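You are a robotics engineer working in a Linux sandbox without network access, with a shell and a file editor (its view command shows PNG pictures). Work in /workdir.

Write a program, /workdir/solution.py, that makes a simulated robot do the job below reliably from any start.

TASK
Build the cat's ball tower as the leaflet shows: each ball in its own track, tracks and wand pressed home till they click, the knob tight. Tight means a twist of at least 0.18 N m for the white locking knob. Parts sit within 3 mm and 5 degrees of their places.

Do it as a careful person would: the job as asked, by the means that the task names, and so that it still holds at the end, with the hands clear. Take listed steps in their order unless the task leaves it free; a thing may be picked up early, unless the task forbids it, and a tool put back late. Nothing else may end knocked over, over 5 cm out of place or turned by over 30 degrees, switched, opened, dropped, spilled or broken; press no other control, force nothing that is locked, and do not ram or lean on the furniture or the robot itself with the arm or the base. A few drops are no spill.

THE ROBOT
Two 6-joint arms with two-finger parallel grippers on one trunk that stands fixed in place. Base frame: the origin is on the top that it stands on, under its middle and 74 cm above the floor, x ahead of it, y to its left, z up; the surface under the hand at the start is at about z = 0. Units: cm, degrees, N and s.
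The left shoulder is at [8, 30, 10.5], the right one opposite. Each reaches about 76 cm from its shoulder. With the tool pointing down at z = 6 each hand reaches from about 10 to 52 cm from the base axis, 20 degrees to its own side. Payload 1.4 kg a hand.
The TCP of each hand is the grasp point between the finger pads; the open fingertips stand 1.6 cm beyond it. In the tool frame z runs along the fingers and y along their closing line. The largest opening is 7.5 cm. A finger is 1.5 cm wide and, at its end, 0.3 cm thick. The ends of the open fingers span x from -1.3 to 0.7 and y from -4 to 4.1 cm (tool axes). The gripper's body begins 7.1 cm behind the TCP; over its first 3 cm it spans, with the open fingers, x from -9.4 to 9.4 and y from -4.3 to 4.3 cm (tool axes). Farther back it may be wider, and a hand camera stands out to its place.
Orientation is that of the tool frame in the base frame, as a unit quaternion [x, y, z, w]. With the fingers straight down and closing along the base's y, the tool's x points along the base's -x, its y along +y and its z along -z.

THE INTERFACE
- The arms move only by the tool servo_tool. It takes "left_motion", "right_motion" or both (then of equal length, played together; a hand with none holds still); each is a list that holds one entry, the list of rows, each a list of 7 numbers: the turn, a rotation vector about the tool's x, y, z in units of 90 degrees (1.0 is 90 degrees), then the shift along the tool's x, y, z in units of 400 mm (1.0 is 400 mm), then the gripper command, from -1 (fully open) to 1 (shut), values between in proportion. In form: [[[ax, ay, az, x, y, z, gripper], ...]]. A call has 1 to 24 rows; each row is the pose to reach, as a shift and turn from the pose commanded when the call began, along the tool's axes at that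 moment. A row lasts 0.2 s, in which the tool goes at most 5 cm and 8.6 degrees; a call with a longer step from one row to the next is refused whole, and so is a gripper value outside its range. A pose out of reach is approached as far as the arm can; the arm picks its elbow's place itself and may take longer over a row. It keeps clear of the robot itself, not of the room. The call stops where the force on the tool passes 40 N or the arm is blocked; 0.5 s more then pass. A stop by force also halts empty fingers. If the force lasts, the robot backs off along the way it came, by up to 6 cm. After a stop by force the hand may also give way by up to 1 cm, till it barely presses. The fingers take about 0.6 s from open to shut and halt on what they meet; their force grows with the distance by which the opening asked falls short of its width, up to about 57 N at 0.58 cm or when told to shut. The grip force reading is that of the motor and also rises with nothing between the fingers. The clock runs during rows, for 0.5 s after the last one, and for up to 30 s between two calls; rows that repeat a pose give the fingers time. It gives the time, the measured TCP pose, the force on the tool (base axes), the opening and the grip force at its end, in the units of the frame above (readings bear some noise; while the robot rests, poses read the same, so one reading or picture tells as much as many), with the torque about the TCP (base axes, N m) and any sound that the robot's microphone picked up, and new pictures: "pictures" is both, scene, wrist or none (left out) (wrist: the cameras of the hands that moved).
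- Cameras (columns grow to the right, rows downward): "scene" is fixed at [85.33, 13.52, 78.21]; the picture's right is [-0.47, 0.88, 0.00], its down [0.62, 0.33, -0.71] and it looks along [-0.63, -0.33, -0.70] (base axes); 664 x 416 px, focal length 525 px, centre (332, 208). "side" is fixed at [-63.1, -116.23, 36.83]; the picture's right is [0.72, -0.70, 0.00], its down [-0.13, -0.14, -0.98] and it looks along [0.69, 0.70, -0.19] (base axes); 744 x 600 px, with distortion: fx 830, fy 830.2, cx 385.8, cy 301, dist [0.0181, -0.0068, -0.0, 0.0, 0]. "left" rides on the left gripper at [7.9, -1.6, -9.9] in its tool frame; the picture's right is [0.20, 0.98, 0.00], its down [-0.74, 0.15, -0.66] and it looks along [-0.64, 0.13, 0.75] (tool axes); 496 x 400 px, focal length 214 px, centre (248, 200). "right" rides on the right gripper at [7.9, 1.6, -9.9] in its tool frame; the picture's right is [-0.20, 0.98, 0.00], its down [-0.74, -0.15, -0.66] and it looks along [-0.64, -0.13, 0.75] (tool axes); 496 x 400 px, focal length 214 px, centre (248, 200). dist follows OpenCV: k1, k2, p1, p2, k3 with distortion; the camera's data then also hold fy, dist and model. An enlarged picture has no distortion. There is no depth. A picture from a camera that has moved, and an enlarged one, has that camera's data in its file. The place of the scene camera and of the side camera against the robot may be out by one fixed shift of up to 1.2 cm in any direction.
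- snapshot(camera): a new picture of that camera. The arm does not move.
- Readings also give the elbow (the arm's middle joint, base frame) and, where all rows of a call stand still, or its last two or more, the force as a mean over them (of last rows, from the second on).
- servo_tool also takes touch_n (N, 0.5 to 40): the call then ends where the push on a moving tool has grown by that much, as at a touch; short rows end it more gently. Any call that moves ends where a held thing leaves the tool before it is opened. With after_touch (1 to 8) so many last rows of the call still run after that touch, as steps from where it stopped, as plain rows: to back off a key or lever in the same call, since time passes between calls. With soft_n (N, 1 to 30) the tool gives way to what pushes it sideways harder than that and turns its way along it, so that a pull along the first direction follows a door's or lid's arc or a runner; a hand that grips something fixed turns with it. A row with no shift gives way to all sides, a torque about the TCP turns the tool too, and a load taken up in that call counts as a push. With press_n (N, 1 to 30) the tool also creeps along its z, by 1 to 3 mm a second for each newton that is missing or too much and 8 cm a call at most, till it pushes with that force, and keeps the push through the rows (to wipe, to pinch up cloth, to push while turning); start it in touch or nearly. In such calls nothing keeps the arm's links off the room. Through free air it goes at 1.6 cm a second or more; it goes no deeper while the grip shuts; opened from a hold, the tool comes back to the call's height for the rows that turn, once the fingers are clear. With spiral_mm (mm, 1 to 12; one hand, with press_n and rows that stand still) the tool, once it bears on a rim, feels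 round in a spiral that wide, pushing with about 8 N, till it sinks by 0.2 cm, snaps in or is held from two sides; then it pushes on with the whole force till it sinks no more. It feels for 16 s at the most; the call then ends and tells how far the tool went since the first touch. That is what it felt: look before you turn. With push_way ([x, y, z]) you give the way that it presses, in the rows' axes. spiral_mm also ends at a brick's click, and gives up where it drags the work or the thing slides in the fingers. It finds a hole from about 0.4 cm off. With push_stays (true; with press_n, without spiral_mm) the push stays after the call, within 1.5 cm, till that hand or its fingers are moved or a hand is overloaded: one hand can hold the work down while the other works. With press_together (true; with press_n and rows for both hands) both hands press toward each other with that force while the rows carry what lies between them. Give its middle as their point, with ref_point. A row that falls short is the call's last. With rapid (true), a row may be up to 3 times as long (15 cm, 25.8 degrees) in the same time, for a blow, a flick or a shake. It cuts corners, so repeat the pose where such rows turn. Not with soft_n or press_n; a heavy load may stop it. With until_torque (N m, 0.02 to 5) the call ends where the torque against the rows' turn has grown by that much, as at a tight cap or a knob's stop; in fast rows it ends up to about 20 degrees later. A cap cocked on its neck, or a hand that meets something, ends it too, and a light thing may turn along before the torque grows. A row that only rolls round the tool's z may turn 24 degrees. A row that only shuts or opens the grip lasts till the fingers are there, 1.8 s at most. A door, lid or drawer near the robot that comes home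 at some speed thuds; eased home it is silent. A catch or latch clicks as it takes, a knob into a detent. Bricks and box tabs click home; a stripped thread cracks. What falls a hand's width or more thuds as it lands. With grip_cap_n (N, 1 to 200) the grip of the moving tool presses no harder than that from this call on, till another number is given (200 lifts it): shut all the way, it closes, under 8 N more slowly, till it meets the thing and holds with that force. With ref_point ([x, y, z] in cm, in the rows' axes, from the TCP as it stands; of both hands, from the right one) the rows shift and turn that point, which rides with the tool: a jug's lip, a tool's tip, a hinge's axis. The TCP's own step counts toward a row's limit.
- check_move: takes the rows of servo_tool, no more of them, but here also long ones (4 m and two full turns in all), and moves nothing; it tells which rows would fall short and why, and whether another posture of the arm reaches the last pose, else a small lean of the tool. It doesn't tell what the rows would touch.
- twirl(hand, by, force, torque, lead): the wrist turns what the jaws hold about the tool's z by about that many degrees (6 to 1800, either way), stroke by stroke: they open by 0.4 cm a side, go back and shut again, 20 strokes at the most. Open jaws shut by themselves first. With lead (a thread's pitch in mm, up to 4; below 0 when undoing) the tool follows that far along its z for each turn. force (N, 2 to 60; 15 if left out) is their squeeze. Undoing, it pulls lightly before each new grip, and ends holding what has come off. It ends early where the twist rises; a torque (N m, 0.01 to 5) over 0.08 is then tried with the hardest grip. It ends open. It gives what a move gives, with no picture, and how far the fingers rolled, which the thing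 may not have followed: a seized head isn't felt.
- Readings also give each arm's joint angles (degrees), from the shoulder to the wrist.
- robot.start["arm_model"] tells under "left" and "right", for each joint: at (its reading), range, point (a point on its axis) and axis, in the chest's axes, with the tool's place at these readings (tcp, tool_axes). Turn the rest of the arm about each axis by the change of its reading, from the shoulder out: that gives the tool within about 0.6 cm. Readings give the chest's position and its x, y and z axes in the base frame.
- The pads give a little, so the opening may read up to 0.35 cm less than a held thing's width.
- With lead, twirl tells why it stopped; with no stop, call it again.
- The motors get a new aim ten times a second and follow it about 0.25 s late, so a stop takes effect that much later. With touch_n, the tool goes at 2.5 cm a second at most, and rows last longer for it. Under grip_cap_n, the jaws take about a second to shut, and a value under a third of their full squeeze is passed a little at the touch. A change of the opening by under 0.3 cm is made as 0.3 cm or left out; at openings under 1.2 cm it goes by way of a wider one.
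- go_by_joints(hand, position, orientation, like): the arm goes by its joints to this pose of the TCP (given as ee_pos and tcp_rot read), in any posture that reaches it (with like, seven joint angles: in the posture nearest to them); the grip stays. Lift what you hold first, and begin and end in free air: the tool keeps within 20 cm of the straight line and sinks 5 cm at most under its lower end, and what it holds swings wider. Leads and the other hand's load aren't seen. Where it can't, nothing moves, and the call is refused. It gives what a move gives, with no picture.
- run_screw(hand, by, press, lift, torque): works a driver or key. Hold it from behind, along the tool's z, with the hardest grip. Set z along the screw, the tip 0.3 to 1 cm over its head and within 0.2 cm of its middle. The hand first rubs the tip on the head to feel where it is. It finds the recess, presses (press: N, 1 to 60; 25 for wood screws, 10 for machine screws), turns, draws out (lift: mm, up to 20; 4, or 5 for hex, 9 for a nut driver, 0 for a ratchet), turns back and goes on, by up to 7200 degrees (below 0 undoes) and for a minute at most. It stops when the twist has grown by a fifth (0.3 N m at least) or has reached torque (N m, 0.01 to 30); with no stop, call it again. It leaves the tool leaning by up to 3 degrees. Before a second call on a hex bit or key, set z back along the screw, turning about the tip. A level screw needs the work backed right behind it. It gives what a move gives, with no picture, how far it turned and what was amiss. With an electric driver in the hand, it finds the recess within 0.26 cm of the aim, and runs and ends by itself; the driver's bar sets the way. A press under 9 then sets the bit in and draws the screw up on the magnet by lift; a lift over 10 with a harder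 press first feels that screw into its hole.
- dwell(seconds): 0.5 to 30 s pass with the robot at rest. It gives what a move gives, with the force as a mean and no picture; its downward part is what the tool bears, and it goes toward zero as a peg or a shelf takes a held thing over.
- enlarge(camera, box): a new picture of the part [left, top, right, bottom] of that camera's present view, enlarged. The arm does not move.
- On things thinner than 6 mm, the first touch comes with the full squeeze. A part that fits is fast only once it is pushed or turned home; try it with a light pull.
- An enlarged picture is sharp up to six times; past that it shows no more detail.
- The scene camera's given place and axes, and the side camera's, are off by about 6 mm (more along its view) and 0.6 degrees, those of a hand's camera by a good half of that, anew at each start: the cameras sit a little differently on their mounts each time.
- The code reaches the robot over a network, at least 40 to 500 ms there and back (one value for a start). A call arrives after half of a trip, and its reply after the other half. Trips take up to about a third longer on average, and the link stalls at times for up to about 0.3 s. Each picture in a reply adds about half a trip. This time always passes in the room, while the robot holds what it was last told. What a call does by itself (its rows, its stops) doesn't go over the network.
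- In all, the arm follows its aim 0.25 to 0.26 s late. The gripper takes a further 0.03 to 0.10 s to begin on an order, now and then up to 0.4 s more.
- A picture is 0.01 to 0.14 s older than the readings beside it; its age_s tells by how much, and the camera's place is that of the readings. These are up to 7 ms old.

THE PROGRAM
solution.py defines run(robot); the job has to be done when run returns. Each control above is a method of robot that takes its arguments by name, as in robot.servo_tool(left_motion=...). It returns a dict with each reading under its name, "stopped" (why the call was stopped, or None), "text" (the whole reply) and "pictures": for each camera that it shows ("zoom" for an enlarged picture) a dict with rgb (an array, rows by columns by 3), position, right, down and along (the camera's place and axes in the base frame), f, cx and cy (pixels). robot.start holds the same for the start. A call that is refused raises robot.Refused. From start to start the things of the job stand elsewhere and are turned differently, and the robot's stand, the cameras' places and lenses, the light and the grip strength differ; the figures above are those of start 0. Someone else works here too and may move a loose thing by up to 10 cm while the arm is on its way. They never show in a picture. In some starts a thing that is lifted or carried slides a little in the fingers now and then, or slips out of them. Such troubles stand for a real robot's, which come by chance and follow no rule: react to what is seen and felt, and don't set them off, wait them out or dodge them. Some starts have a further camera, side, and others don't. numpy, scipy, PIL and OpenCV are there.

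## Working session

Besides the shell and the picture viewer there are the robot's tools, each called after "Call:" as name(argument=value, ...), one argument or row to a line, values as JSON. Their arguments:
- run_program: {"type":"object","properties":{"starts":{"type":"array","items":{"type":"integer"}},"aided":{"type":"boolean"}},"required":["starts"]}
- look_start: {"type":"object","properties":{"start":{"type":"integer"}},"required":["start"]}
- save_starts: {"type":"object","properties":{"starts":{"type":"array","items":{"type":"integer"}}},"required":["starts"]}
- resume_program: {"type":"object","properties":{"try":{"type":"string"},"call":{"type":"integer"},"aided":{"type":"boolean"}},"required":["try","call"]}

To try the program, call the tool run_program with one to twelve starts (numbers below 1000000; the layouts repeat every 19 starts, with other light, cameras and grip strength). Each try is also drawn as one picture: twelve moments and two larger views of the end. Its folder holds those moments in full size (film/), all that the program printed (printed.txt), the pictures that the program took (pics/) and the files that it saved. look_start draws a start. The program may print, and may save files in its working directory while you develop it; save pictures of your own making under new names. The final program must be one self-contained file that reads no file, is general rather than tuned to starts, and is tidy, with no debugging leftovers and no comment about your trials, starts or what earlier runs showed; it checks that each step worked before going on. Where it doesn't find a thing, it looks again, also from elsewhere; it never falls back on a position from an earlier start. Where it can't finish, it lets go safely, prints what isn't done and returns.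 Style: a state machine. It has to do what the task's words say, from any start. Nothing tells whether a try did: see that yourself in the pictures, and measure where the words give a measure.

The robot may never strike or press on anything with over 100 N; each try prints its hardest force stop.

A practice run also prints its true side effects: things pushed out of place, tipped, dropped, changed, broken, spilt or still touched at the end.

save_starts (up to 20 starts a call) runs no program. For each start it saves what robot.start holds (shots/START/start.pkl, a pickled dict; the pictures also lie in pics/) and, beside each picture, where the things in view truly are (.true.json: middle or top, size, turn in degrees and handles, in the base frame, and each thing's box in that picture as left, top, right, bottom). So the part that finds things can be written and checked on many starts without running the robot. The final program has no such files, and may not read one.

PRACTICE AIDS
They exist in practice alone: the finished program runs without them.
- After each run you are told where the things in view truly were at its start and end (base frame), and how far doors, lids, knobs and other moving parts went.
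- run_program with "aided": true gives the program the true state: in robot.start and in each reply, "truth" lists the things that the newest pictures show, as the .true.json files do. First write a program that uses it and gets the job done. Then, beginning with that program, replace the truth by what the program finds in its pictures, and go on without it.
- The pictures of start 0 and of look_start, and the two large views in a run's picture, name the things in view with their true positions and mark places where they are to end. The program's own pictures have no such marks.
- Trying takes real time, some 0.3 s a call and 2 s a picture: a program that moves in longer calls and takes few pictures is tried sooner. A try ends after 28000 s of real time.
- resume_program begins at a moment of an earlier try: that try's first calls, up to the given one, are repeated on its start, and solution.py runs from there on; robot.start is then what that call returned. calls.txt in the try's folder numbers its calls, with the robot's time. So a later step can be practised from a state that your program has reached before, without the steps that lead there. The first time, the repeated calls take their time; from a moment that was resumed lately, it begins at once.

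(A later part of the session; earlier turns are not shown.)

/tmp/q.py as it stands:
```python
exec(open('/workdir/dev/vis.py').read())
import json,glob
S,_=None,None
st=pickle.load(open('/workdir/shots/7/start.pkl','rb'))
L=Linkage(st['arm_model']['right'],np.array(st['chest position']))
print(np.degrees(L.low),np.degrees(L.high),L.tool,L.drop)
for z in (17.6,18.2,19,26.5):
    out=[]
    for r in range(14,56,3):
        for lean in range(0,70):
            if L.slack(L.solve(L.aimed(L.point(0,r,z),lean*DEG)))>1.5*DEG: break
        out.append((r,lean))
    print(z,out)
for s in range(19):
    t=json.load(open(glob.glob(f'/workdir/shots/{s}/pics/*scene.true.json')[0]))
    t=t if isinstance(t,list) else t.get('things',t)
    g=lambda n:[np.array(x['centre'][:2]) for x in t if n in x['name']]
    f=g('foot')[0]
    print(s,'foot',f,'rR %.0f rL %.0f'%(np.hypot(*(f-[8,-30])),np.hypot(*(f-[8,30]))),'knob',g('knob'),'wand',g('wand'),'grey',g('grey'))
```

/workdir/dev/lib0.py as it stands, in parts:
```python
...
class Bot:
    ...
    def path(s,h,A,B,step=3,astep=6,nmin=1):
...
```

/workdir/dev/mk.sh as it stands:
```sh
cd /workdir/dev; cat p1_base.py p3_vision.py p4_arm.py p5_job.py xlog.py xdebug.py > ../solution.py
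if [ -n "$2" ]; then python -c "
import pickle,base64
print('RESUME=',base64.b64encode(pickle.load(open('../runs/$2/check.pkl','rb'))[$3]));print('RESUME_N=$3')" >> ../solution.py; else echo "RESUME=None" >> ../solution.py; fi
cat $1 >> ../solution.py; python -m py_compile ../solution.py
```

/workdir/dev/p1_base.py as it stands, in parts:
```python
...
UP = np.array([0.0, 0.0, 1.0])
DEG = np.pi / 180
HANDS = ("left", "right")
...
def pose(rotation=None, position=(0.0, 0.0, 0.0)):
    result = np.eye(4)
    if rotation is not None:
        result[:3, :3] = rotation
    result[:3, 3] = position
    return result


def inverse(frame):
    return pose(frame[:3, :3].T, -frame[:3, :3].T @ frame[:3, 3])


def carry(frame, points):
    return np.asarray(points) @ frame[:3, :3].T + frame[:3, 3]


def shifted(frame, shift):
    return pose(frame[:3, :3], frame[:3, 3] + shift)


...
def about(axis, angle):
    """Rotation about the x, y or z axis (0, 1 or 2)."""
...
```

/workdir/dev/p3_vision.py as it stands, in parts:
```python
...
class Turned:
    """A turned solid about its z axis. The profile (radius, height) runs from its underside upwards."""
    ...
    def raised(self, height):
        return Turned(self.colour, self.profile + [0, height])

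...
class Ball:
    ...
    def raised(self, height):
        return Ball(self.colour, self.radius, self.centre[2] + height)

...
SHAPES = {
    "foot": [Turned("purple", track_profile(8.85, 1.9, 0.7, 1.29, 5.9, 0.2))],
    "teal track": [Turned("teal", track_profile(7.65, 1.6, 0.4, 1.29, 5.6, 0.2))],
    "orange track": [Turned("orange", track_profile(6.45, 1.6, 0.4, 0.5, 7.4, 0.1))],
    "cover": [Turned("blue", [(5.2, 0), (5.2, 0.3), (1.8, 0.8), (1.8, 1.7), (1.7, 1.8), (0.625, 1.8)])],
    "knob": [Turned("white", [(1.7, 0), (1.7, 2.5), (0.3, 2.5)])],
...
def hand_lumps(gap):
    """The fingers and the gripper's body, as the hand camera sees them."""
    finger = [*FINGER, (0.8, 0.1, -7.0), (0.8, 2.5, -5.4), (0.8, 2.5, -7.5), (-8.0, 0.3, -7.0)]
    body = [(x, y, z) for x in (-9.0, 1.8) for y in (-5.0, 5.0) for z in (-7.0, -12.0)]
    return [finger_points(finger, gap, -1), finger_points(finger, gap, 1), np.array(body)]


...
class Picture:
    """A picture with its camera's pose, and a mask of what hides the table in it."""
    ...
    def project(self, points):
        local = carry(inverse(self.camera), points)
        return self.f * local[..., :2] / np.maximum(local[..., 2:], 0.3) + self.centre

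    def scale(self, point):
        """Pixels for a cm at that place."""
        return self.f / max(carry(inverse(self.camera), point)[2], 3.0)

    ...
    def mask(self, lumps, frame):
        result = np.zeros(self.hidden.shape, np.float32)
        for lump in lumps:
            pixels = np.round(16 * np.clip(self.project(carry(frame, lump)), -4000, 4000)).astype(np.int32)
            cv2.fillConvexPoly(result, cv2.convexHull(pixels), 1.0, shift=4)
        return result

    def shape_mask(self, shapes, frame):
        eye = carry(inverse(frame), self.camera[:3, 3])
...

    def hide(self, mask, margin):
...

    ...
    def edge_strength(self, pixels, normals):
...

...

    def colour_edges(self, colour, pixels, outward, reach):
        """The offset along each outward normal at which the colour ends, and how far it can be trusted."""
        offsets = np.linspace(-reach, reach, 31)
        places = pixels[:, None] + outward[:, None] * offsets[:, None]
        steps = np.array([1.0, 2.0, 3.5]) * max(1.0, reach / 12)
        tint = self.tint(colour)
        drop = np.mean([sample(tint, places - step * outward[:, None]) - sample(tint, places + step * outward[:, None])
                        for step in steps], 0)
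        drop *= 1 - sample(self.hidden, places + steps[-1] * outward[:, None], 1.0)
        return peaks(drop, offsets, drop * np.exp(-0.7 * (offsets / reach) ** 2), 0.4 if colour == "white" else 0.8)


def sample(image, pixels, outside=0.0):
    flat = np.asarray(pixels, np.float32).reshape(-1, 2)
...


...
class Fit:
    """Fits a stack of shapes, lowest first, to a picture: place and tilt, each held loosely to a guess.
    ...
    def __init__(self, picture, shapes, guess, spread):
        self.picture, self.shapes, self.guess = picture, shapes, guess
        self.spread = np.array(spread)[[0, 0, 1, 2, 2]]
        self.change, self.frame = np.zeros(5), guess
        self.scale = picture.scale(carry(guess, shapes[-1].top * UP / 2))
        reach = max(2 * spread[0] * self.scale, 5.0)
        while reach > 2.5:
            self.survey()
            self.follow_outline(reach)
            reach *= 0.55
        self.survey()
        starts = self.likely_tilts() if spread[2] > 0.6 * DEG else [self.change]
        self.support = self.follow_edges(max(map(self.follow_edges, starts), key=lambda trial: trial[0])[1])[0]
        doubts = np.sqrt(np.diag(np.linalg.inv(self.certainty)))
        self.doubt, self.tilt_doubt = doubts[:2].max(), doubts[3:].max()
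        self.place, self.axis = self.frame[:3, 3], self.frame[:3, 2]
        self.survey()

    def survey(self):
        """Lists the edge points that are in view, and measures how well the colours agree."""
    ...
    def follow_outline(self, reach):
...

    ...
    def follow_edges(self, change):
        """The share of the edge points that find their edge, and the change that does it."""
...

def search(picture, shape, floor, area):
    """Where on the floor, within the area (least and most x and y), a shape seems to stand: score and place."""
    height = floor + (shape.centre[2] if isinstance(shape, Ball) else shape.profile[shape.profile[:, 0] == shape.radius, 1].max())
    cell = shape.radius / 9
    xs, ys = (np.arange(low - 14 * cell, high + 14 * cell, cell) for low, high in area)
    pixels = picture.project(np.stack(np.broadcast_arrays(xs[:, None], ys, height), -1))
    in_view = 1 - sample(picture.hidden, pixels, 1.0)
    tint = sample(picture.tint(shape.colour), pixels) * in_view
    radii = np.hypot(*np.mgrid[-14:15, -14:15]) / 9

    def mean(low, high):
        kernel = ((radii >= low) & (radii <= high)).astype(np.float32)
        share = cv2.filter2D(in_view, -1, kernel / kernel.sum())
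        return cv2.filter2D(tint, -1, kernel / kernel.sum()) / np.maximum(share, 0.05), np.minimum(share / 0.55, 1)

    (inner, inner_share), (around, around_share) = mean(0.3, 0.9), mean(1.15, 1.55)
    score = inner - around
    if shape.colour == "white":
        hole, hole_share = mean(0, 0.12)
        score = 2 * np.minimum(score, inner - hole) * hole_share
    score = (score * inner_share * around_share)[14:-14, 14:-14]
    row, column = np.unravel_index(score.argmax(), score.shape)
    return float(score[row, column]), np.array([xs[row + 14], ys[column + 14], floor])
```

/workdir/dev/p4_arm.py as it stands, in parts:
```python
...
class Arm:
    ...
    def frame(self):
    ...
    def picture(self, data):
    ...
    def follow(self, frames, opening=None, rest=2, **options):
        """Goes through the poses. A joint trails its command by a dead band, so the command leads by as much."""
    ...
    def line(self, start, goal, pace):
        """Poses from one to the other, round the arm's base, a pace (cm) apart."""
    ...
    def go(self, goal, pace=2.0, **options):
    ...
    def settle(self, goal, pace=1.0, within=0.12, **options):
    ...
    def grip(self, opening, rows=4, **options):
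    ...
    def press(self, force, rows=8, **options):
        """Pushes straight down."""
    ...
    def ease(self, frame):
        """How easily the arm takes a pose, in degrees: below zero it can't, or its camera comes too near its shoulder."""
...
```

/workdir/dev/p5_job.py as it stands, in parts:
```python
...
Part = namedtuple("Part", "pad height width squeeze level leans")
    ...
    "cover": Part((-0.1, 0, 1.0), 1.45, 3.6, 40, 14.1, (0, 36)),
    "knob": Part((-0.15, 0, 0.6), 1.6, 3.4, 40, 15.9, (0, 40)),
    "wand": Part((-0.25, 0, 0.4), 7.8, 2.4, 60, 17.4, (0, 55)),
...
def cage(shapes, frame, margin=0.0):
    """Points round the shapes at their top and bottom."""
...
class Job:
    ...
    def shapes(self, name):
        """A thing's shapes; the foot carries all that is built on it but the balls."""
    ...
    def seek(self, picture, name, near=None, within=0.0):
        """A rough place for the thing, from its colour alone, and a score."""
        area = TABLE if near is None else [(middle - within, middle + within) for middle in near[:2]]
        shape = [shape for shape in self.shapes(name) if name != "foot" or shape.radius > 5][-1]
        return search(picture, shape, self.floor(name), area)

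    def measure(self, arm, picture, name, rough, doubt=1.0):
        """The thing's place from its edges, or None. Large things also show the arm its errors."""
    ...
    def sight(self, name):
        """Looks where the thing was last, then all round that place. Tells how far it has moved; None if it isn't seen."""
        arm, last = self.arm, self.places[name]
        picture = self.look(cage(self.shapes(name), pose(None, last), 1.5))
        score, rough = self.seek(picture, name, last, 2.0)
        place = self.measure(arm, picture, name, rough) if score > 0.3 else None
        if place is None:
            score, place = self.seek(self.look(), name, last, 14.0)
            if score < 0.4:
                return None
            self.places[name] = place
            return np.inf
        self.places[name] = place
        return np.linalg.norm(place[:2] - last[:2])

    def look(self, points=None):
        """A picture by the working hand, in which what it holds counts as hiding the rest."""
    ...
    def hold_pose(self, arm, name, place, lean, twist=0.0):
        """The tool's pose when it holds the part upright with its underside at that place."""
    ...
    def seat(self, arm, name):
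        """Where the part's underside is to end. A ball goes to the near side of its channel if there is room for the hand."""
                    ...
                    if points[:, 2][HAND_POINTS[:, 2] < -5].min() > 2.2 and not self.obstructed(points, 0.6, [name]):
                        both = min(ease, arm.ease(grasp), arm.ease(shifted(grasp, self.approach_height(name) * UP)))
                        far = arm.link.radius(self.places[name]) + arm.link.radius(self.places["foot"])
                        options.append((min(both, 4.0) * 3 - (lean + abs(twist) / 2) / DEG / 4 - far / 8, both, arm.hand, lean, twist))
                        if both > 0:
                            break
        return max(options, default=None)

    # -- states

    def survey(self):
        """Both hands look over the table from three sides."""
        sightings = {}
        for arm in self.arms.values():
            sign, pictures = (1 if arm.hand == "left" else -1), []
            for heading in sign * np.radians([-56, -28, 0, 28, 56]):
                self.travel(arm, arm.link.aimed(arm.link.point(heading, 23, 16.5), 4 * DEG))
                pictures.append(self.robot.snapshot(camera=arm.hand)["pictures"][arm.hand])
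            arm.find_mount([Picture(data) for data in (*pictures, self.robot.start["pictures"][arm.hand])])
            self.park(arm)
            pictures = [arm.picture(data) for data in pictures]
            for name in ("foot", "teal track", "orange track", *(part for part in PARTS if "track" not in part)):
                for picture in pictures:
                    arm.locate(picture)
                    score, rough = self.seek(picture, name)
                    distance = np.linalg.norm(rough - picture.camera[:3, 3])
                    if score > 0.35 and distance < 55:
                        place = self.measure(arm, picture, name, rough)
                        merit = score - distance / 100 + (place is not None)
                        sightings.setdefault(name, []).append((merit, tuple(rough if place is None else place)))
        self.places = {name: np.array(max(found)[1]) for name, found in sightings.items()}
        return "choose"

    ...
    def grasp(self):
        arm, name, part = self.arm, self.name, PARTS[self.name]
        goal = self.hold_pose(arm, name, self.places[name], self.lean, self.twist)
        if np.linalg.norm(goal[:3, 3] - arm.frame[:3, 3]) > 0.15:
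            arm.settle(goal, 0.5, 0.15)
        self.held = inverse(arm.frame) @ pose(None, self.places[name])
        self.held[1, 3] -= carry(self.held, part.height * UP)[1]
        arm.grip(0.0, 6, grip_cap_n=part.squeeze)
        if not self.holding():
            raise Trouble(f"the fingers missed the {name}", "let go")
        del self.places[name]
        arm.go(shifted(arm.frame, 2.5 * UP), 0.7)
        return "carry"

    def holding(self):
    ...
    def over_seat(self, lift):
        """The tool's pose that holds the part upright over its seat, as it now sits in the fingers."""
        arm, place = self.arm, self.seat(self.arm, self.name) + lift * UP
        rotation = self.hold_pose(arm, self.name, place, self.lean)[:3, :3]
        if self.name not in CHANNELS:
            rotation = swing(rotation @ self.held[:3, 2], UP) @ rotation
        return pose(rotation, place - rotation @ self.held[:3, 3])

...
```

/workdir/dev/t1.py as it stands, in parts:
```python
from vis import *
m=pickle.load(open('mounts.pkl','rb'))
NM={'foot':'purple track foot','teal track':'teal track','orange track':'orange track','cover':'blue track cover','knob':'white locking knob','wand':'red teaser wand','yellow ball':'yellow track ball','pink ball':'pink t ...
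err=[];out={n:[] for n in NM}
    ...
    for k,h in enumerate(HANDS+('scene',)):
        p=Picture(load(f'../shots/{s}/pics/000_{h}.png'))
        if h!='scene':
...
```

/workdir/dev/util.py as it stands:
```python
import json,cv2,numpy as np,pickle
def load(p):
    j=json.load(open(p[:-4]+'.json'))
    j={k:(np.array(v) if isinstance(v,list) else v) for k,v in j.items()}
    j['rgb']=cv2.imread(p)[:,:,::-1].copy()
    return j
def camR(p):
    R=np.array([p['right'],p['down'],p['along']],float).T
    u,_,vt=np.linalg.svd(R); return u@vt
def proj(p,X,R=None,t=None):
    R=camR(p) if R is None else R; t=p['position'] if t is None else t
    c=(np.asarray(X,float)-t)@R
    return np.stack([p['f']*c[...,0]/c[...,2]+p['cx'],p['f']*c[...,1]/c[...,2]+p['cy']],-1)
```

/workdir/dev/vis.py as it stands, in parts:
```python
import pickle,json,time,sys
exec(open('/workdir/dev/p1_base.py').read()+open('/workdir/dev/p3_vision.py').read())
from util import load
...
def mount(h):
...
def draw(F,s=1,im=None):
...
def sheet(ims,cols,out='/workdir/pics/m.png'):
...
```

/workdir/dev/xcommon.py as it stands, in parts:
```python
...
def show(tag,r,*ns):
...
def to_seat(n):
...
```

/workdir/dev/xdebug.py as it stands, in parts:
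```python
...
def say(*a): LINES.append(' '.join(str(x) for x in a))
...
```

View /workdir/pics/m.png

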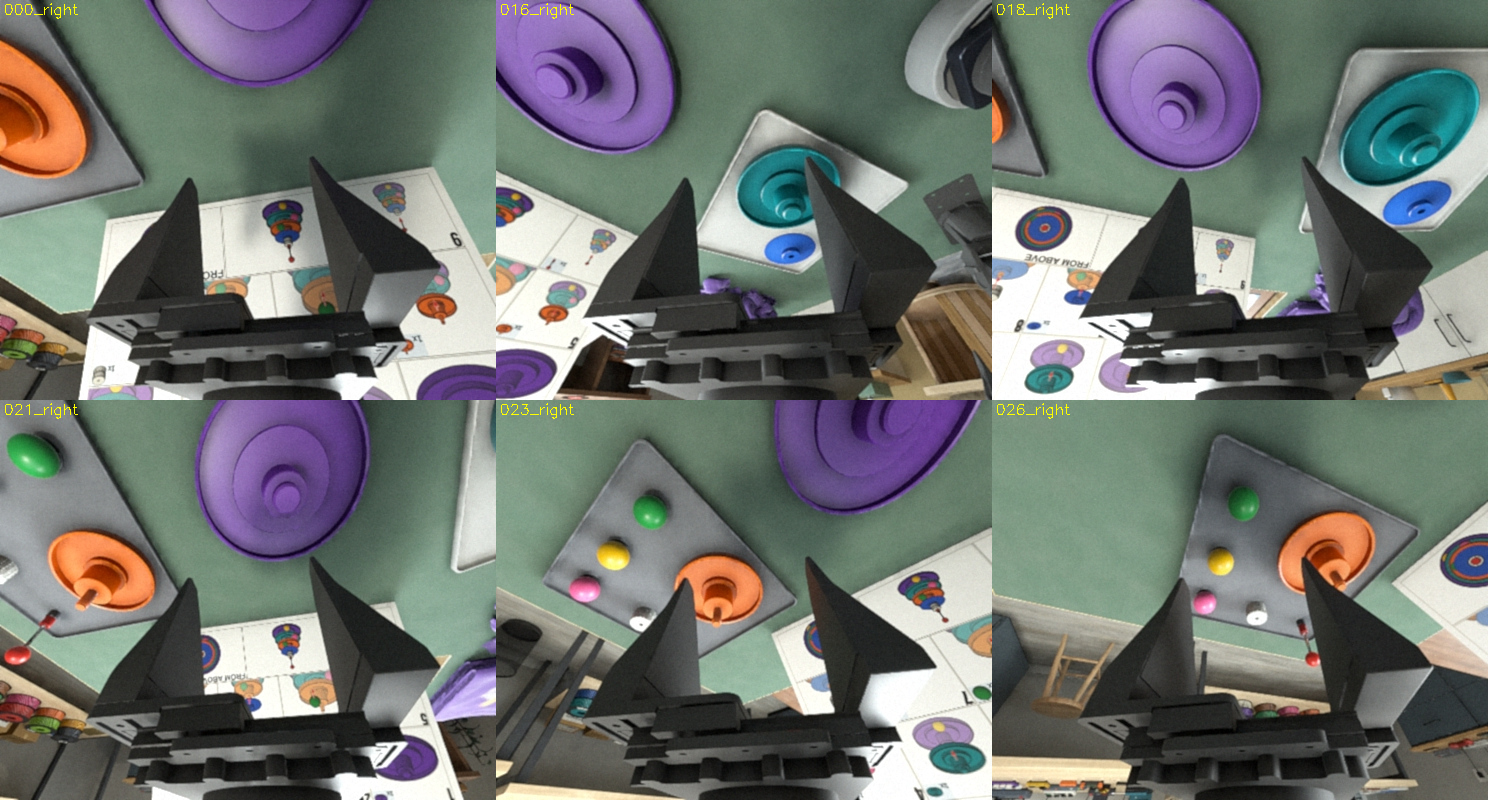

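```bash
cd /workdir/dev; cp /tmp/q.py q.py; python q.py 2>&1 | sed 's/array//g'
```

```text
[-140.    -88.     13.77  -88.    -88.   -118.  ] [140. 118. 175.  88.  88. 118.] [ 4.39 -0.   16.63] 7.4027409707182805
17.6 [(14, 7), (17, 3), (20, 1), (23, 1), (26, 2), (29, 3), (32, 5), (35, 7), (38, 10), (41, 13), (44, 17), (47, 21), (50, 28), (53, 34)]
18.2 [(14, 9), (17, 5), (20, 3), (23, 3), (26, 3), (29, 4), (32, 6), (35, 8), (38, 11), (41, 14), (44, 17), (47, 22), (50, 28), (53, 34)]
19 [(14, 12), (17, 8), (20, 6), (23, 5), (26, 5), (29, 6), (32, 8), (35, 10), (38, 12), (41, 15), (44, 19), (47, 24), (50, 30), (53, 36)]
26.5 [(14, 34), (17, 29), (20, 26), (23, 24), (26, 23), (29, 23), (32, 23), (35, 24), (38, 26), (41, 29), (44, 32), (47, 37), (50, 42), (53, 47)]
0 foot [ 24.6 -23.1] rR 18 rL 56 knob [([ 26., -59.])] wand [([ 35.5, -59.5])] grey [([ 26.5, -51. ])]
1 foot [24.8 13.3] rR 46 rL 24 knob [([ 27. , -23.4])] wand [([ 36.5, -23.6])] grey [([ 27.3, -15.4])]
2 foot [28.8  8.1] rR 43 rL 30 knob [([ 30.5, -33.3])] wand [([ 40. , -33.9])] grey [([ 31. , -25.3])]
3 foot [ 23.7 -21.9] rR 18 rL 54 knob [([ 29.4, -61.8])] wand [([ 38.6, -59.6])] grey [([ 27.5, -54. ])]
4 foot [30.5 -5.6] rR 33 rL 42 knob [([ 28. , -41.6])] wand [([ 37.4, -43.2])] grey [([ 29.4, -33.7])]
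5 foot [23.7 -4.4] rR 30 rL 38 knob [([ 29.2, -41.5])] wand [([ 38.7, -42.7])] grey [([ 30.4, -33.5])]
6 foot [ 23.7 -30.1] rR 16 rL 62 knob [([ 30.4, -63.5])] wand [([ 39.9, -63.9])] grey [([ 30.8, -55.5])]
7 foot [ 27.8 -25.6] rR 20 rL 59 knob [([ 30.1, -63.5])] wand [([ 39.6, -63.6])] grey [([ 30.3, -55.4])]
8 foot [28.7 11.6] rR 46 rL 28 knob [([ 27.6, -23.6])] wand [([ 37.1, -24.2])] grey [([ 28.2, -15.6])]
9 foot [24.4 17.8] rR 51 rL 20 knob [([ 28.7, -22.5])] wand [([ 38.2, -21.7])] grey [([ 28.1, -14.5])]
10 foot [30.4 16.8] rR 52 rL 26 knob [([ 26.3, -22.7])] wand [([ 35.8, -23.1])] grey [([ 26.6, -14.7])]
11 foot [26.2 14.2] rR 48 rL 24 knob [([ 28.1, -22.5])] wand [([ 37.6, -23.4])] grey [([ 28.9, -14.6])]
12 foot [ 24.  -24.3] rR 17 rL 57 knob [([ 28.7, -63.2])] wand [([ 38.1, -61.6])] grey [([ 27.4, -55.3])]
13 foot [25.  15.8] rR 49 rL 22 knob [([ 28.1, -23.2])] wand [([ 37.5, -24.7])] grey [([ 29.4, -15.3])]
14 foot [ 29.  -23.5] rR 22 rL 57 knob [([ 28.8, -61.1])] wand [([ 38.3, -60.9])] grey [([ 28.7, -53.1])]
15 foot [28.9 17.9] rR 52 rL 24 knob [([ 28.4, -21.8])] wand [([ 37.9, -22.5])] grey [([ 29. , -13.9])]
16 foot [ 24.1 -21.9] rR 18 rL 54 knob [([ 25.8, -62.6])] wand [([ 35.1, -64.7])] grey [([ 27.7, -54.8])]
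17 foot [ 29.2 -28.4] rR 21 rL 62 knob [([ 30.8, -63.9])] wand [([ 40.3, -64.2])] grey [([ 31. , -55.9])]
18 foot [ 29.8 -23.1] rR 23 rL 57 knob [([ 27.2, -61.1])] wand [([ 36.4, -63.5])] grey [([ 29.2, -53.4])]
```

```bash
cd /workdir/dev; python - <<'E'
s=open('p3_vision.py').read()
i=s.index('def search(')
s=s[:i]+'''def search(picture, shape, floor, area):
    """Where on the floor, within the area (least and most x and y), a shape seems to stand: scores and places, best first."""
    height = floor + (shape.centre[2] if isinstance(shape, Ball) else shape.profile[shape.profile[:, 0] == shape.radius, 1].max())
    cell = shape.radius / 9
    xs, ys = (np.arange(low - 14 * cell, high + 14 * cell, cell) for low, high in area)
    pixels = picture.project(np.stack(np.broadcast_arrays(xs[:, None], ys, height), -1))
    in_view = 1 - sample(picture.hidden, pixels, 1.0)
    tint = sample(picture.tint(shape.colour), pixels) * in_view
    grid = np.mgrid[-14:15, -14:15] / 9
    radii = np.hypot(*grid)

    def mean(region):
        kernel = region.astype(np.float32) / region.sum()
        share = cv2.filter2D(in_view, -1, kernel)
        return cv2.filter2D(tint, -1, kernel) / np.maximum(share, 0.05), np.minimum(share / 0.55, 1)

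    ring = (radii >= 1.15) & (radii <= 1.55)
    (inner, inner_share), (around, around_share) = mean((radii >= 0.3) & (radii <= 0.9)), mean(ring)
    if shape.colour == "white":
        # Corners of white things look like a disc from one side only.
        halves = [ring & (grid[0] * np.cos(angle) + grid[1] * np.sin(angle) > 0) for angle in np.arange(8) * np.pi / 4]
        inner, around = 2 * inner, 2 * np.max([mean(half)[0] for half in halves], 0)
    score = ((inner - around) * inner_share * around_share)[14:-14, 14:-14]
    found = []
    for _ in range(3):
        row, column = np.unravel_index(score.argmax(), score.shape)
        found.append((float(score[row, column]), np.array([xs[row + 14], ys[column + 14], floor])))
        score[max(row - 12, 0):row + 13, max(column - 12, 0):column + 13] = 0
    return found
'''
open('p3_vision.py','w').write(s)
E
cat > t3.py <<'E'
from vis import *
import glob,os
m=pickle.load(open('mounts.pkl','rb'))
def truthof(s):
    return {t['name']:t for t in json.load(open(f'../shots/{s}/pics/000_scene.true.json'))['things']}
files=[(s,f'../shots/{s}/pics/000_{h}.png',h) for s in range(19) for h in HANDS]
for run,s in (('009_start7',7),('009_start9',9)):
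    for h in HANDS: files+=[(s,f,h) for f in sorted(glob.glob(f'../runs/{run}/pics/*_{h}.png'))[1:6]]
good=[];bad=[]
for s,f,h in files:
    p=Picture(load(f)); tool=p.camera@inverse(mount(h))
    mm=m[2*s+HANDS.index(h)]; p.camera=tool@shifted(mount(h),mm[:3]+np.cross(mm[3:],mount(h)[:3,3]))
    p.hide(p.mask(hand_lumps(7.5),tool),4)
    tr=np.array(truthof(s)['white locking knob']['centre'])
    px=p.project(tr+[0,0,1.2]); vis=10<px[0]<486 and 10<px[1]<390 and sample(p.hidden,px[None])[0]<.5 and np.linalg.norm(tr-p.camera[:3,3])<55
    hit=False
    for k,(sc,pl) in enumerate(search(p,SHAPES['knob'][0],.4,((8,44.5),(-74,66)))):
        d=np.linalg.norm(pl-p.camera[:3,3])
        if sc<.15 or d>55: continue
        F=Fit(p,SHAPES['knob'],pose(None,pl),(.5,.3,.3*DEG))
        ok=np.linalg.norm(pl[:2]-tr[:2])<4; hit|=ok
        (good if ok else bad).append((round(sc,2),round(float(F.support),2),round(float(F.doubt),2),k,int(d),s,os.path.basename(f)))
    if vis and not hit: print('missed',s,f,px,np.linalg.norm(tr-p.camera[:3,3]))
for g in sorted(good): print('good',g)
for b in sorted(bad)[-8:]: print('bad',b)
print(len(bad),sorted(b[1] for b in bad)[-8:])
E
python t3.py
```

```text
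missed 18 ../shots/18/pics/000_right.png [295.94 247.28] 33.21509903046191
good (0.41, 0.8, 0.35, 0, 51, 9, '005_left.png')
good (0.5, 0.71, 0.11, 0, 30, 9, '017_right.png')
good (0.55, 0.68, 0.13, 0, 30, 9, '024_right.png')
good (0.69, 0.61, 0.1, 0, 28, 9, '019_right.png')
good (0.71, 0.6, 0.08, 0, 27, 9, '022_right.png')
good (0.8, 0.71, 0.22, 0, 38, 7, '026_right.png')
good (0.85, 0.71, 0.29, 0, 41, 7, '023_right.png')
good (0.87, 0.77, 0.23, 0, 33, 0, '000_right.png')
good (0.98, 0.75, 0.06, 0, 22, 2, '000_right.png')
bad (0.56, 0.27, 0.13, 0, 28, 7, '018_right.png')
bad (0.58, 0.23, 0.14, 0, 29, 7, '005_left.png')
bad (0.58, 0.53, 0.3, 0, 46, 4, '000_right.png')
bad (0.59, 0.61, 0.26, 1, 40, 7, '023_right.png')
bad (0.61, 0.59, 0.25, 1, 36, 7, '026_right.png')
bad (0.7, 0.2, 0.18, 0, 27, 18, '000_right.png')
bad (0.71, 0.39, 0.15, 0, 28, 12, '000_right.png')
bad (0.72, 0.2, 0.14, 1, 25, 0, '000_right.png')
137 [0.5, 0.52, 0.53, 0.56, 0.59, 0.61, 0.64, 0.66]
```

```bash
cd /workdir/dev; python - <<'E'
s=open('p5_job.py').read()
s=s.replace('"knob": Part((-0.15, 0, 0.6), 1.6,','"knob": Part((-0.15, 0, 0.6), 1.9,')
s=s.replace('''        """A rough place for the thing, from its colour alone, and a score."""''','''        """Scores and rough places for the thing, from its colour alone, best first."""''')
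s=s.replace('''        score, rough = self.seek(picture, name, last, 2.0)
        place = self.measure(arm, picture, name, rough) if score > 0.3 else None
        if place is None:
            score, place = self.seek(self.look(), name, last, 14.0)
''','''        score, rough = self.seek(picture, name, last, 2.0)[0]
        place = self.measure(arm, picture, name, rough) if score > 0.3 else None
        if place is None:
            place = self.measure(arm, picture, name, last, 0.3)
        if place is None:
            score, place = self.seek(self.look(), name, last, 14.0)[0]
''')
s=s.replace("score, rough = self.seek(picture, name)\n","score, rough = self.seek(picture, name)[0]\n")
s=s.replace("rotation = self.hold_pose(arm, self.name, place, self.lean)[:3, :3]","rotation = self.hold_pose(arm, self.name, place, self.lean, self.twist)[:3, :3]")
s=s.replace('''        del self.places[name]
        arm.go(shifted(arm.frame, 2.5 * UP), 0.7)
''','''        del self.places[name]
        arm.go(shifted(arm.frame, 2.5 * UP), 0.7)
        self.twist = self.sweep(self.lean, 2.0)[1] if name == "knob" else 0.0
''')
s=s.replace('''    # -- states
''','''    def sweep(self, lean, lift):
        """The least and the most twist with which the hand can hold the knob on its stud, up to that lift."""
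        arm, limits = self.arm, []
        for sign in (-1, 1):
            twist = 0.0
            while twist < 64 * DEG and all(
                    arm.ease(self.hold_pose(arm, "knob", self.seat(arm, "knob") + height * UP, lean, sign * (twist + 5 * DEG))) > 2
                    for height in (0.0, lift)):
                twist += 5 * DEG
            limits.append(sign * twist)
        return limits

    # -- states
''')
open('p5_job.py','w').write(s)
E
cat > x5.py <<'E'
def orbit(a,centre,angle,step=6*DEG,drop=0.):
    f=a.frame; n=int(abs(angle)/step)+1
    return [shifted(pose(None,centre)@pose(about(2,angle*k/n))@pose(None,-centre)@f,-drop*k/n*UP) for k in range(1,n+1)]
def main():
    to_seat('knob'); a=J.arm
    say('sweeps',[(l,np.degrees(J.sweep(l*DEG,1))) for l in range(8,36,4)])
    show('down',a.go(J.over_seat(1.05),.3),'knob','foot')
    show('press',a.press(4),'knob','foot')
    lo,hi=J.sweep(J.lean,1)
    for k in range(8):
        c=J.seat(a,'knob')
        r=a.follow(orbit(a,c,lo-hi),press_n=4,push_way=[float(v) for v in -a.frame[2,:3]],until_torque=.4)
        show(f'turn {k} {np.degrees(lo-hi):.0f}',r,'knob','foot')
        z=(a.frame@J.held)[2,3]-15.9
        show('open',a.grip(4.8),'knob','foot')
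        J.lean=20*DEG; lo,hi=J.sweep(J.lean,1)
        g0=a.frame; g1=J.hold_pose(a,'knob',c+z*UP,J.lean,hi)
        mid=orbit(a,c,hi-lo)
        a.follow(mid+a.line(mid[-1],g1,1))
        J.held=None
        pic=a.look(np.vstack([cage(SHAPES['knob'],pose(None,c),1),cage(J.shapes('foot')[2:],pose(None,J.places['foot']),.6)]))
        F=Fit(pic,SHAPES['knob'],pose(None,c+z*UP),(.3,.3,DEG))
        pic.hide(pic.shape_mask(SHAPES['knob'],F.frame),4)
        G=Fit(pic,J.shapes('foot'),pose(None,J.places['foot']),(.5,.5,DEG))
        say('knob over tower',carry(inverse(G.frame),F.place))
        J.places['foot'][:2]=F.place[:2]
        a.settle(J.hold_pose(a,'knob',F.place,J.lean,hi),.5)
        J.held=inverse(a.frame)@pose(None,F.place)
        show('shut',a.grip(0.,6,grip_cap_n=30),'knob','foot')
E
cat xcommon.py x5.py > x.py; sh mk.sh x.py 009_start9 185
```

```text
(no output)
```

Call:
resume_program(
  try="009_start9",
  call=185,
  aided=true,
)

```text
start 9: the program crashed; ended at 374 s after 19 calls; force stops 0; side effects: bt knob is still touched; picture: runs/010_start9/film.png
truly, at the start (base frame, cm): purple track foot middle [24.4, 17.8, 3.0], turned 33.0 degrees; yellow track ball middle [18.7, -15.8, 2.2], turned -82.0 degrees; pink track ball middle [19.8, -23.8, 2.2], turned -82.0 degrees; green track ball middle [17.6, -7.9, 2.2], turned -82.0 degrees; blue track cover middle [38.8, 52.0, 1.3], turned -92.0 degrees; teal track middle [25.7, 43.1, 3.2], turned -92.0 degrees; orange track middle [31.3, -9.0, 4.1], turned -82.0 degrees; white locking knob middle [28.7, -22.5, 1.7], turned -82.0 degrees; red teaser wand middle [38.2, -21.7, 5.2], turned -82.0 degrees; ball tower leaflet middle [57.2, 15.7, 13.3], turned -91.0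 degrees; white track tray middle [30.8, 46.3, 0.6], turned -92.0 degrees; grey ball tray middle [28.1, -14.5, 0.9], turned -82.0 degrees; purple t-shirt middle [59.2, 63.8, 4.4], its own corners (two of the hem, then the upper outer ends) [[49.8, 63.0, 0.3], [60.2, 65.6, 0.2], [51.1, 50.9, 1.2], [52.3, 69.7, 0.1]], the middle of its top edge [70.2, 60.6, 0.5], 12% lying open; test frame middle [25.0, 37.8, -26.7], turned -90.0 degrees; red memory module middle [19.5, 19.7, -26.4], turned -90.0 degrees; red memory module middle [19.5, 15.7, -26.4], turned -90.0 degrees
truly, at the end (base frame, cm): purple track foot middle [24.4, 17.8, 3.0], turned 33.0 degrees; yellow track ball middle [30.1, 14.1, 2.5], turned -41.0 degrees; pink track ball middle [22.4, 12.5, 7.1], turned 12.0 degrees; green track ball middle [28.2, 15.8, 11.7], turned -57.0 degrees; blue track cover middle [24.4, 17.8, 15.0], turned -163.0 degrees; teal track middle [24.4, 17.8, 7.7], turned -161.0 degrees; orange track middle [24.4, 17.8, 13.2], turned -59.0 degrees; white locking knob middle [24.2, 17.1, 19.7], turned 10.0 degrees; red teaser wand middle [38.2, -21.7, 5.2], turned -82.0 degrees; ball tower leaflet middle [57.2, 15.7, 13.3], turned -91.0 degrees; white track tray middle [30.8, 46.3, 0.6], turned -92.0 degrees; grey ball tray middle [28.1, -14.5, 0.9], turned -82.0 degrees
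Traceback (most recent call last):
  File "solution.py", line 1089, in run
    main()
    ~~~~^^
  File "solution.py", line 1119, in main
    to_seat('knob'); a=J.arm
    ~~~~~~~^^^^^^^^
  File "solution.py", line 1100, in to_seat
    s={'choose':J.choose,'approach':J.approach,'grasp':J.grasp,'carry':J.carry_over,'align':J.align}[s]()
  File "solution.py", line 1013, in carry_over
    self.inspect()
    ~~~~~~~~~~~~^^
  File "solution.py", line 998, in inspect
    raise Trouble(f"the {name} is not seen in the fingers", "let go")
<run_path>.Trouble: the knob is not seen in the fingers
```

```bash
cd /workdir; cat runs/010_start9/say.txt | cut -c1-220; python mont.py pics/m.png 4 1 runs/010_start9/fit*.jpg
```

```text
185 knob choose
plan left 29.999999999999996 0.0 7.36788531244415
185 knob approach
  fit0 188 white1 sup 0.67 col 0.53 seen 1.00 sd 0.02 0.23 [ 28.45 -22.96   0.12] axis [ 0.09 -0.26] chg [ 0.16 -0.26 -0.28]
  fit1 192 white1 sup 0.75 col 0.49 seen 1.00 sd 0.02 0.21 [ 28.67 -22.84   0.13] axis [ 0.15 -0.34] chg [ 0.15 -0.53 -0.27]
  fit2 196 white1 sup 0.21 col 0.25 seen 0.78 sd 0.07 0.28 [ 27.74 -24.09   0.3 ] axis [0.04 0.02] chg [ 0.7  -0.19 -0.1 ]
  fit3 196 white1 sup 0.74 col 0.23 seen 1.00 sd 0.02 0.18 [ 28.68 -22.83   0.21] axis [ 0.14 -0.39] chg [0.01 0.01 0.08]
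196 knob grasp
201 knob carry
  fit4 204 white1 sup 0.23 col 0.20 seen 0.65 sd 0.10 1.42 [24.18 17.33 17.67] axis [-0.21 -0.68] chg [ 0.14  0.17 -0.39]
```

View /workdir/pics/m.png

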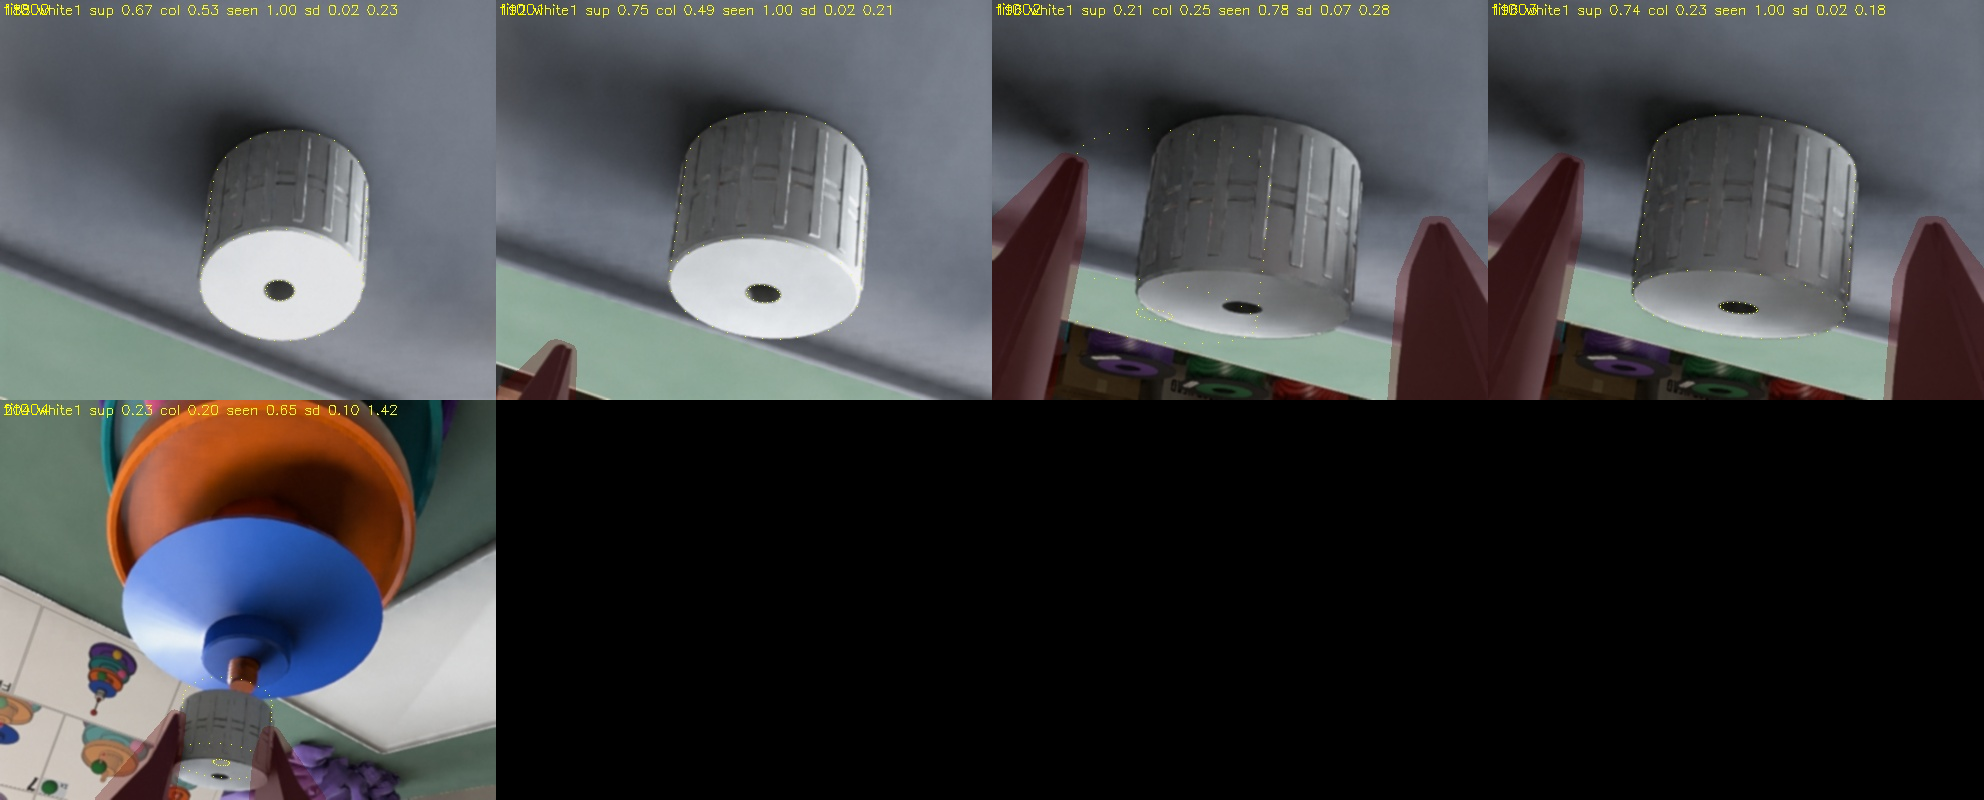

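```bash
cd /workdir/dev; python - <<'E'
s=open('p3_vision.py').read()
s=s.replace('''        reach = max(2 * spread[0] * self.scale, 5.0)
        while reach > 2.5:
            self.survey()
            self.follow_outline(reach)
            reach *= 0.55
        self.survey()
''','''        if shapes[0].colour == "white":
            self.survey()
            shift = picture.best_shift(carry(guess, self.points), self.tangents @ guess[:3, :3].T, 2 * self.spread[:3])
            self.follow_edges(np.r_[shift, 0.0, 0.0])
        else:
            reach = max(2 * spread[0] * self.scale, 5.0)
            while reach > 2.5:
                self.survey()
                self.follow_outline(reach)
                reach *= 0.55
        self.survey()
''')
s=s.replace('''    def colour_edges(''','''    def best_shift(self, points, tangents, reach):
        """The shift, up to the reach along each axis, that best lays the points on edges of the picture."""
        normals, best = self.normals(points, tangents)[1], np.zeros(3)
        if len(points):
            cube, step = np.stack(np.meshgrid(*[np.arange(-8, 9)] * 3), -1).reshape(-1, 3), np.asarray(reach) / 8
            for _ in range(3):
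                shifts, width = best + step * cube, max(0.8 * step.max() * self.scale(points.mean(0)), 0.8)
                strength = self.edge_strength(self.project(points + shifts[:, None]), width * normals)
                merit = np.sqrt(np.minimum(strength, 0.5)).mean(1) - 0.02 * ((shifts / reach) ** 2).sum(1)
                best, step = shifts[merit.argmax()], step / 3.5
        return best

    def colour_edges(''')
s=s.replace('''np.exp(-0.7 * (offsets / reach) ** 2), 0.4 if colour == "white" else 0.8)''','''np.exp(-0.7 * (offsets / reach) ** 2), 0.8)''')
open('p3_vision.py','w').write(s)
E
cat > refit.py <<'E'
from vis import *
import glob,os
def refit(run,idx,shapes=None,spread=None,off=(0,0,0)):
    f=pickle.load(open(f'../runs/{run}/fits.pkl','rb'))[idx]
    for fn in sorted(glob.glob(f'../runs/{run}/pics/*.png')):
        j=json.load(open(fn[:-4]+'.json'))
        if np.allclose(j['position'],f['data']['position'],atol=.02) and abs(j['f']-f['data']['f'])<.1 and abs(j['cx']-f['data']['cx'])<.1: found=fn
    p=Picture(load(found)); p.camera=f['camera']; p.hidden=np.unpackbits(f['hidden'])[:p.hidden.size].reshape(p.hidden.shape).astype(np.float32)
    p.tool=f['tool']
    if shapes is None:
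        shapes=[]
        for c,b in f['shapes']:
            x=[s for v in SHAPES.values() for s in v if s.colour==c]
            x=min(x,key=lambda s:abs(s.bottom-b)); shapes.append(x.raised(b-x.bottom))
    return Fit(p,shapes,shifted(f['guess'],np.array(off,float)),spread or f['spread'])
if __name__=='__main__':
    ims=[]
    for i in map(int,sys.argv[2:]):
        t=time.time(); F=refit(sys.argv[1],i); ims.append(draw(F)); print(i,'sup %.2f col %.2f sd %.2f %.2f'%(F.support,F.colour,F.doubt,F.tilt_doubt/DEG),F.place,np.degrees(F.axis[:2]),F.change[:3],'%.1fs'%(time.time()-t))
    sheet(ims,3)
E
python refit.py 010_start9 0 1 2 3 4
```

```text
0 sup 0.64 col 0.52 sd 0.03 0.21 [ 28.34 -22.82   0.23] [-0.16 -0.04] [ 0.05 -0.13 -0.17] 0.1s
1 sup 0.64 col 0.48 sd 0.02 0.20 [ 28.57 -22.72   0.21] [-0.09  0.06] [ 0.05 -0.4  -0.19] 0.1s
2 sup 0.75 col 0.23 sd 0.02 0.18 [ 28.68 -22.83   0.21] [ 0.14 -0.39] [ 1.63  1.07 -0.19] 0.1s
3 sup 0.75 col 0.23 sd 0.02 0.17 [ 28.68 -22.83   0.21] [ 0.17 -0.38] [0.01 0.01 0.07] 0.1s
4 sup 0.79 col 0.22 sd 0.05 0.53 [24.01 17.22 18.27] [ 0.41 -0.39] [-0.03  0.05  0.21] 0.1s
```

View /workdir/pics/m.png

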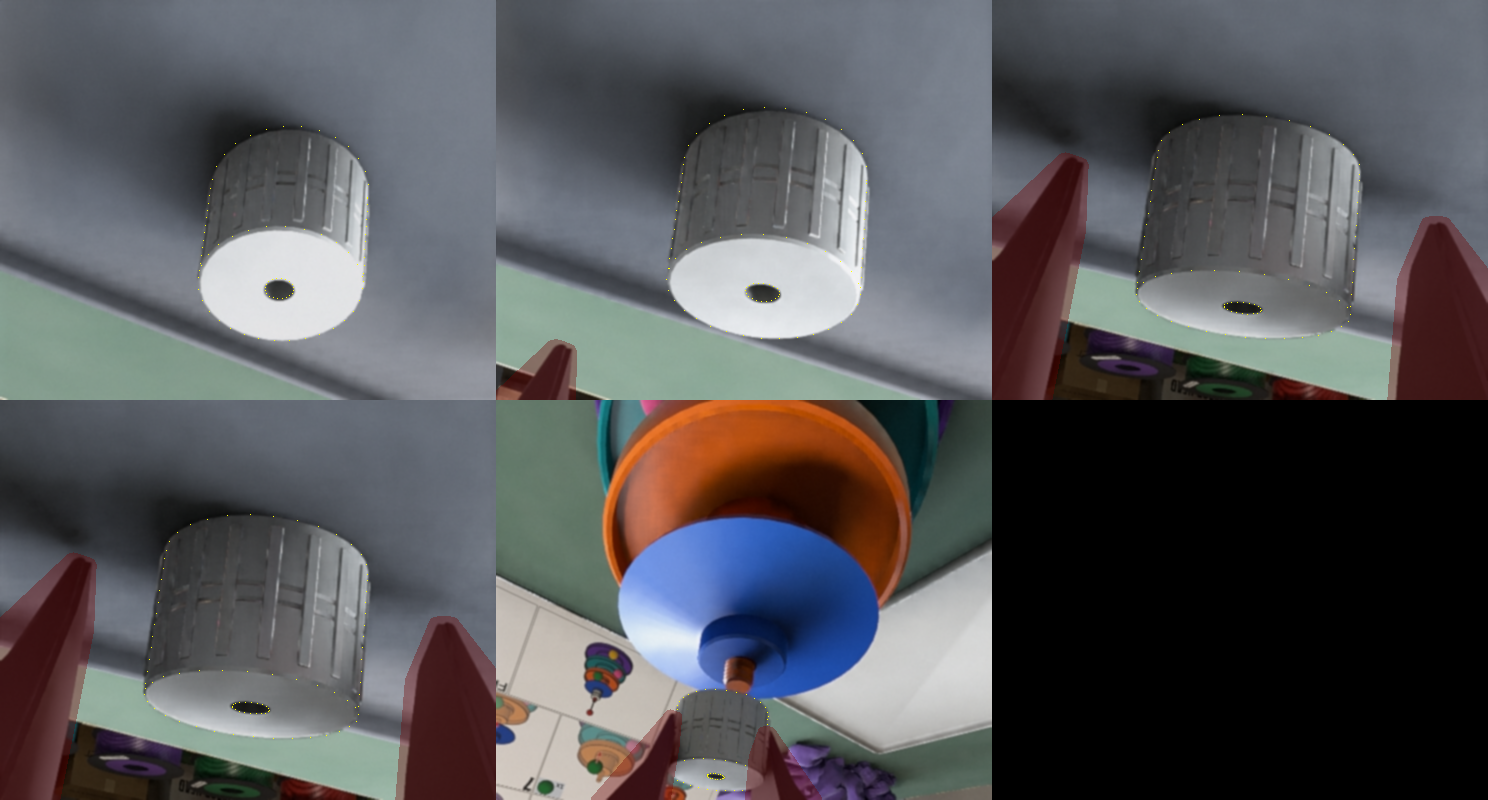

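```bash
cd /workdir/dev; cat > q.py <<'E'
from refit import *
ims=[]
for i in (1,3):
    F=refit('010_start9',i); im=draw(F,3); c=(F.picture.project(carry(F.frame,[0,0,1.25]))*3).astype(int); ims.append(im[c[1]-390:c[1]+390,c[0]-380:c[0]+380])
sheet(ims,2)
for r,c,cb in ((1.7,0,0),(1.7,.05,0),(1.7,.05,.05),(1.7,.08,0),(1.7,.08,.08),(1.7,.12,.12)):
  for hole in (.28,.3):
    prof=([(r-cb,0),(r,cb)] if cb else [(r,0)])+([(r,2.5-c),(r-c,2.5)] if c else [(r,2.5)])+[(hole,2.5)]
    o=[]
    for i in (0,1,3):
        F=refit('010_start9',i,[Turned('white',prof)]); o+=['%.2f'%F.support,F.place]
    print(r,c,cb,hole,*o)
E
python q.py
```

```text
1.7 0 0 0.28 0.65 [ 28.34 -22.83   0.23] 0.64 [ 28.57 -22.72   0.2 ] 0.73 [ 28.68 -22.84   0.2 ]
1.7 0 0 0.3 0.64 [ 28.34 -22.82   0.23] 0.64 [ 28.57 -22.72   0.21] 0.75 [ 28.68 -22.83   0.21]
1.7 0.05 0 0.28 0.74 [ 28.36 -22.86   0.25] 0.73 [ 28.59 -22.75   0.22] 0.67 [ 28.67 -22.82   0.22]
1.7 0.05 0 0.3 0.80 [ 28.36 -22.86   0.24] 0.78 [ 28.59 -22.75   0.22] 0.69 [ 28.67 -22.82   0.22]
1.7 0.05 0.05 0.28 0.77 [ 28.33 -22.81   0.29] 0.67 [ 28.48 -22.52   0.36] 0.71 [ 28.59 -22.72   0.25]
1.7 0.05 0.05 0.3 0.83 [ 28.33 -22.82   0.28] 0.66 [ 28.47 -22.51   0.36] 0.72 [ 28.59 -22.72   0.26]
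1.7 0.08 0 0.28 0.62 [ 28.35 -22.85   0.28] 0.60 [ 28.53 -22.65   0.29] 0.61 [ 28.56 -22.68   0.27]
1.7 0.08 0 0.3 0.65 [ 28.36 -22.85   0.28] 0.60 [ 28.58 -22.73   0.25] 0.59 [ 28.57 -22.69   0.27]
1.7 0.08 0.08 0.28 0.66 [ 28.25 -22.72   0.4 ] 0.70 [ 28.53 -22.65   0.29] 0.70 [ 28.55 -22.66   0.28]
1.7 0.08 0.08 0.3 0.68 [ 28.25 -22.72   0.4 ] 0.73 [ 28.53 -22.64   0.29] 0.69 [ 28.55 -22.66   0.28]
1.7 0.12 0.12 0.28 0.57 [ 28.16 -22.57   0.56] 0.63 [ 28.47 -22.51   0.39] 0.61 [ 28.5  -22.53   0.32]
1.7 0.12 0.12 0.3 0.57 [ 28.16 -22.57   0.55] 0.61 [ 28.47 -22.5    0.39] 0.60 [ 28.5  -22.53   0.32]
```

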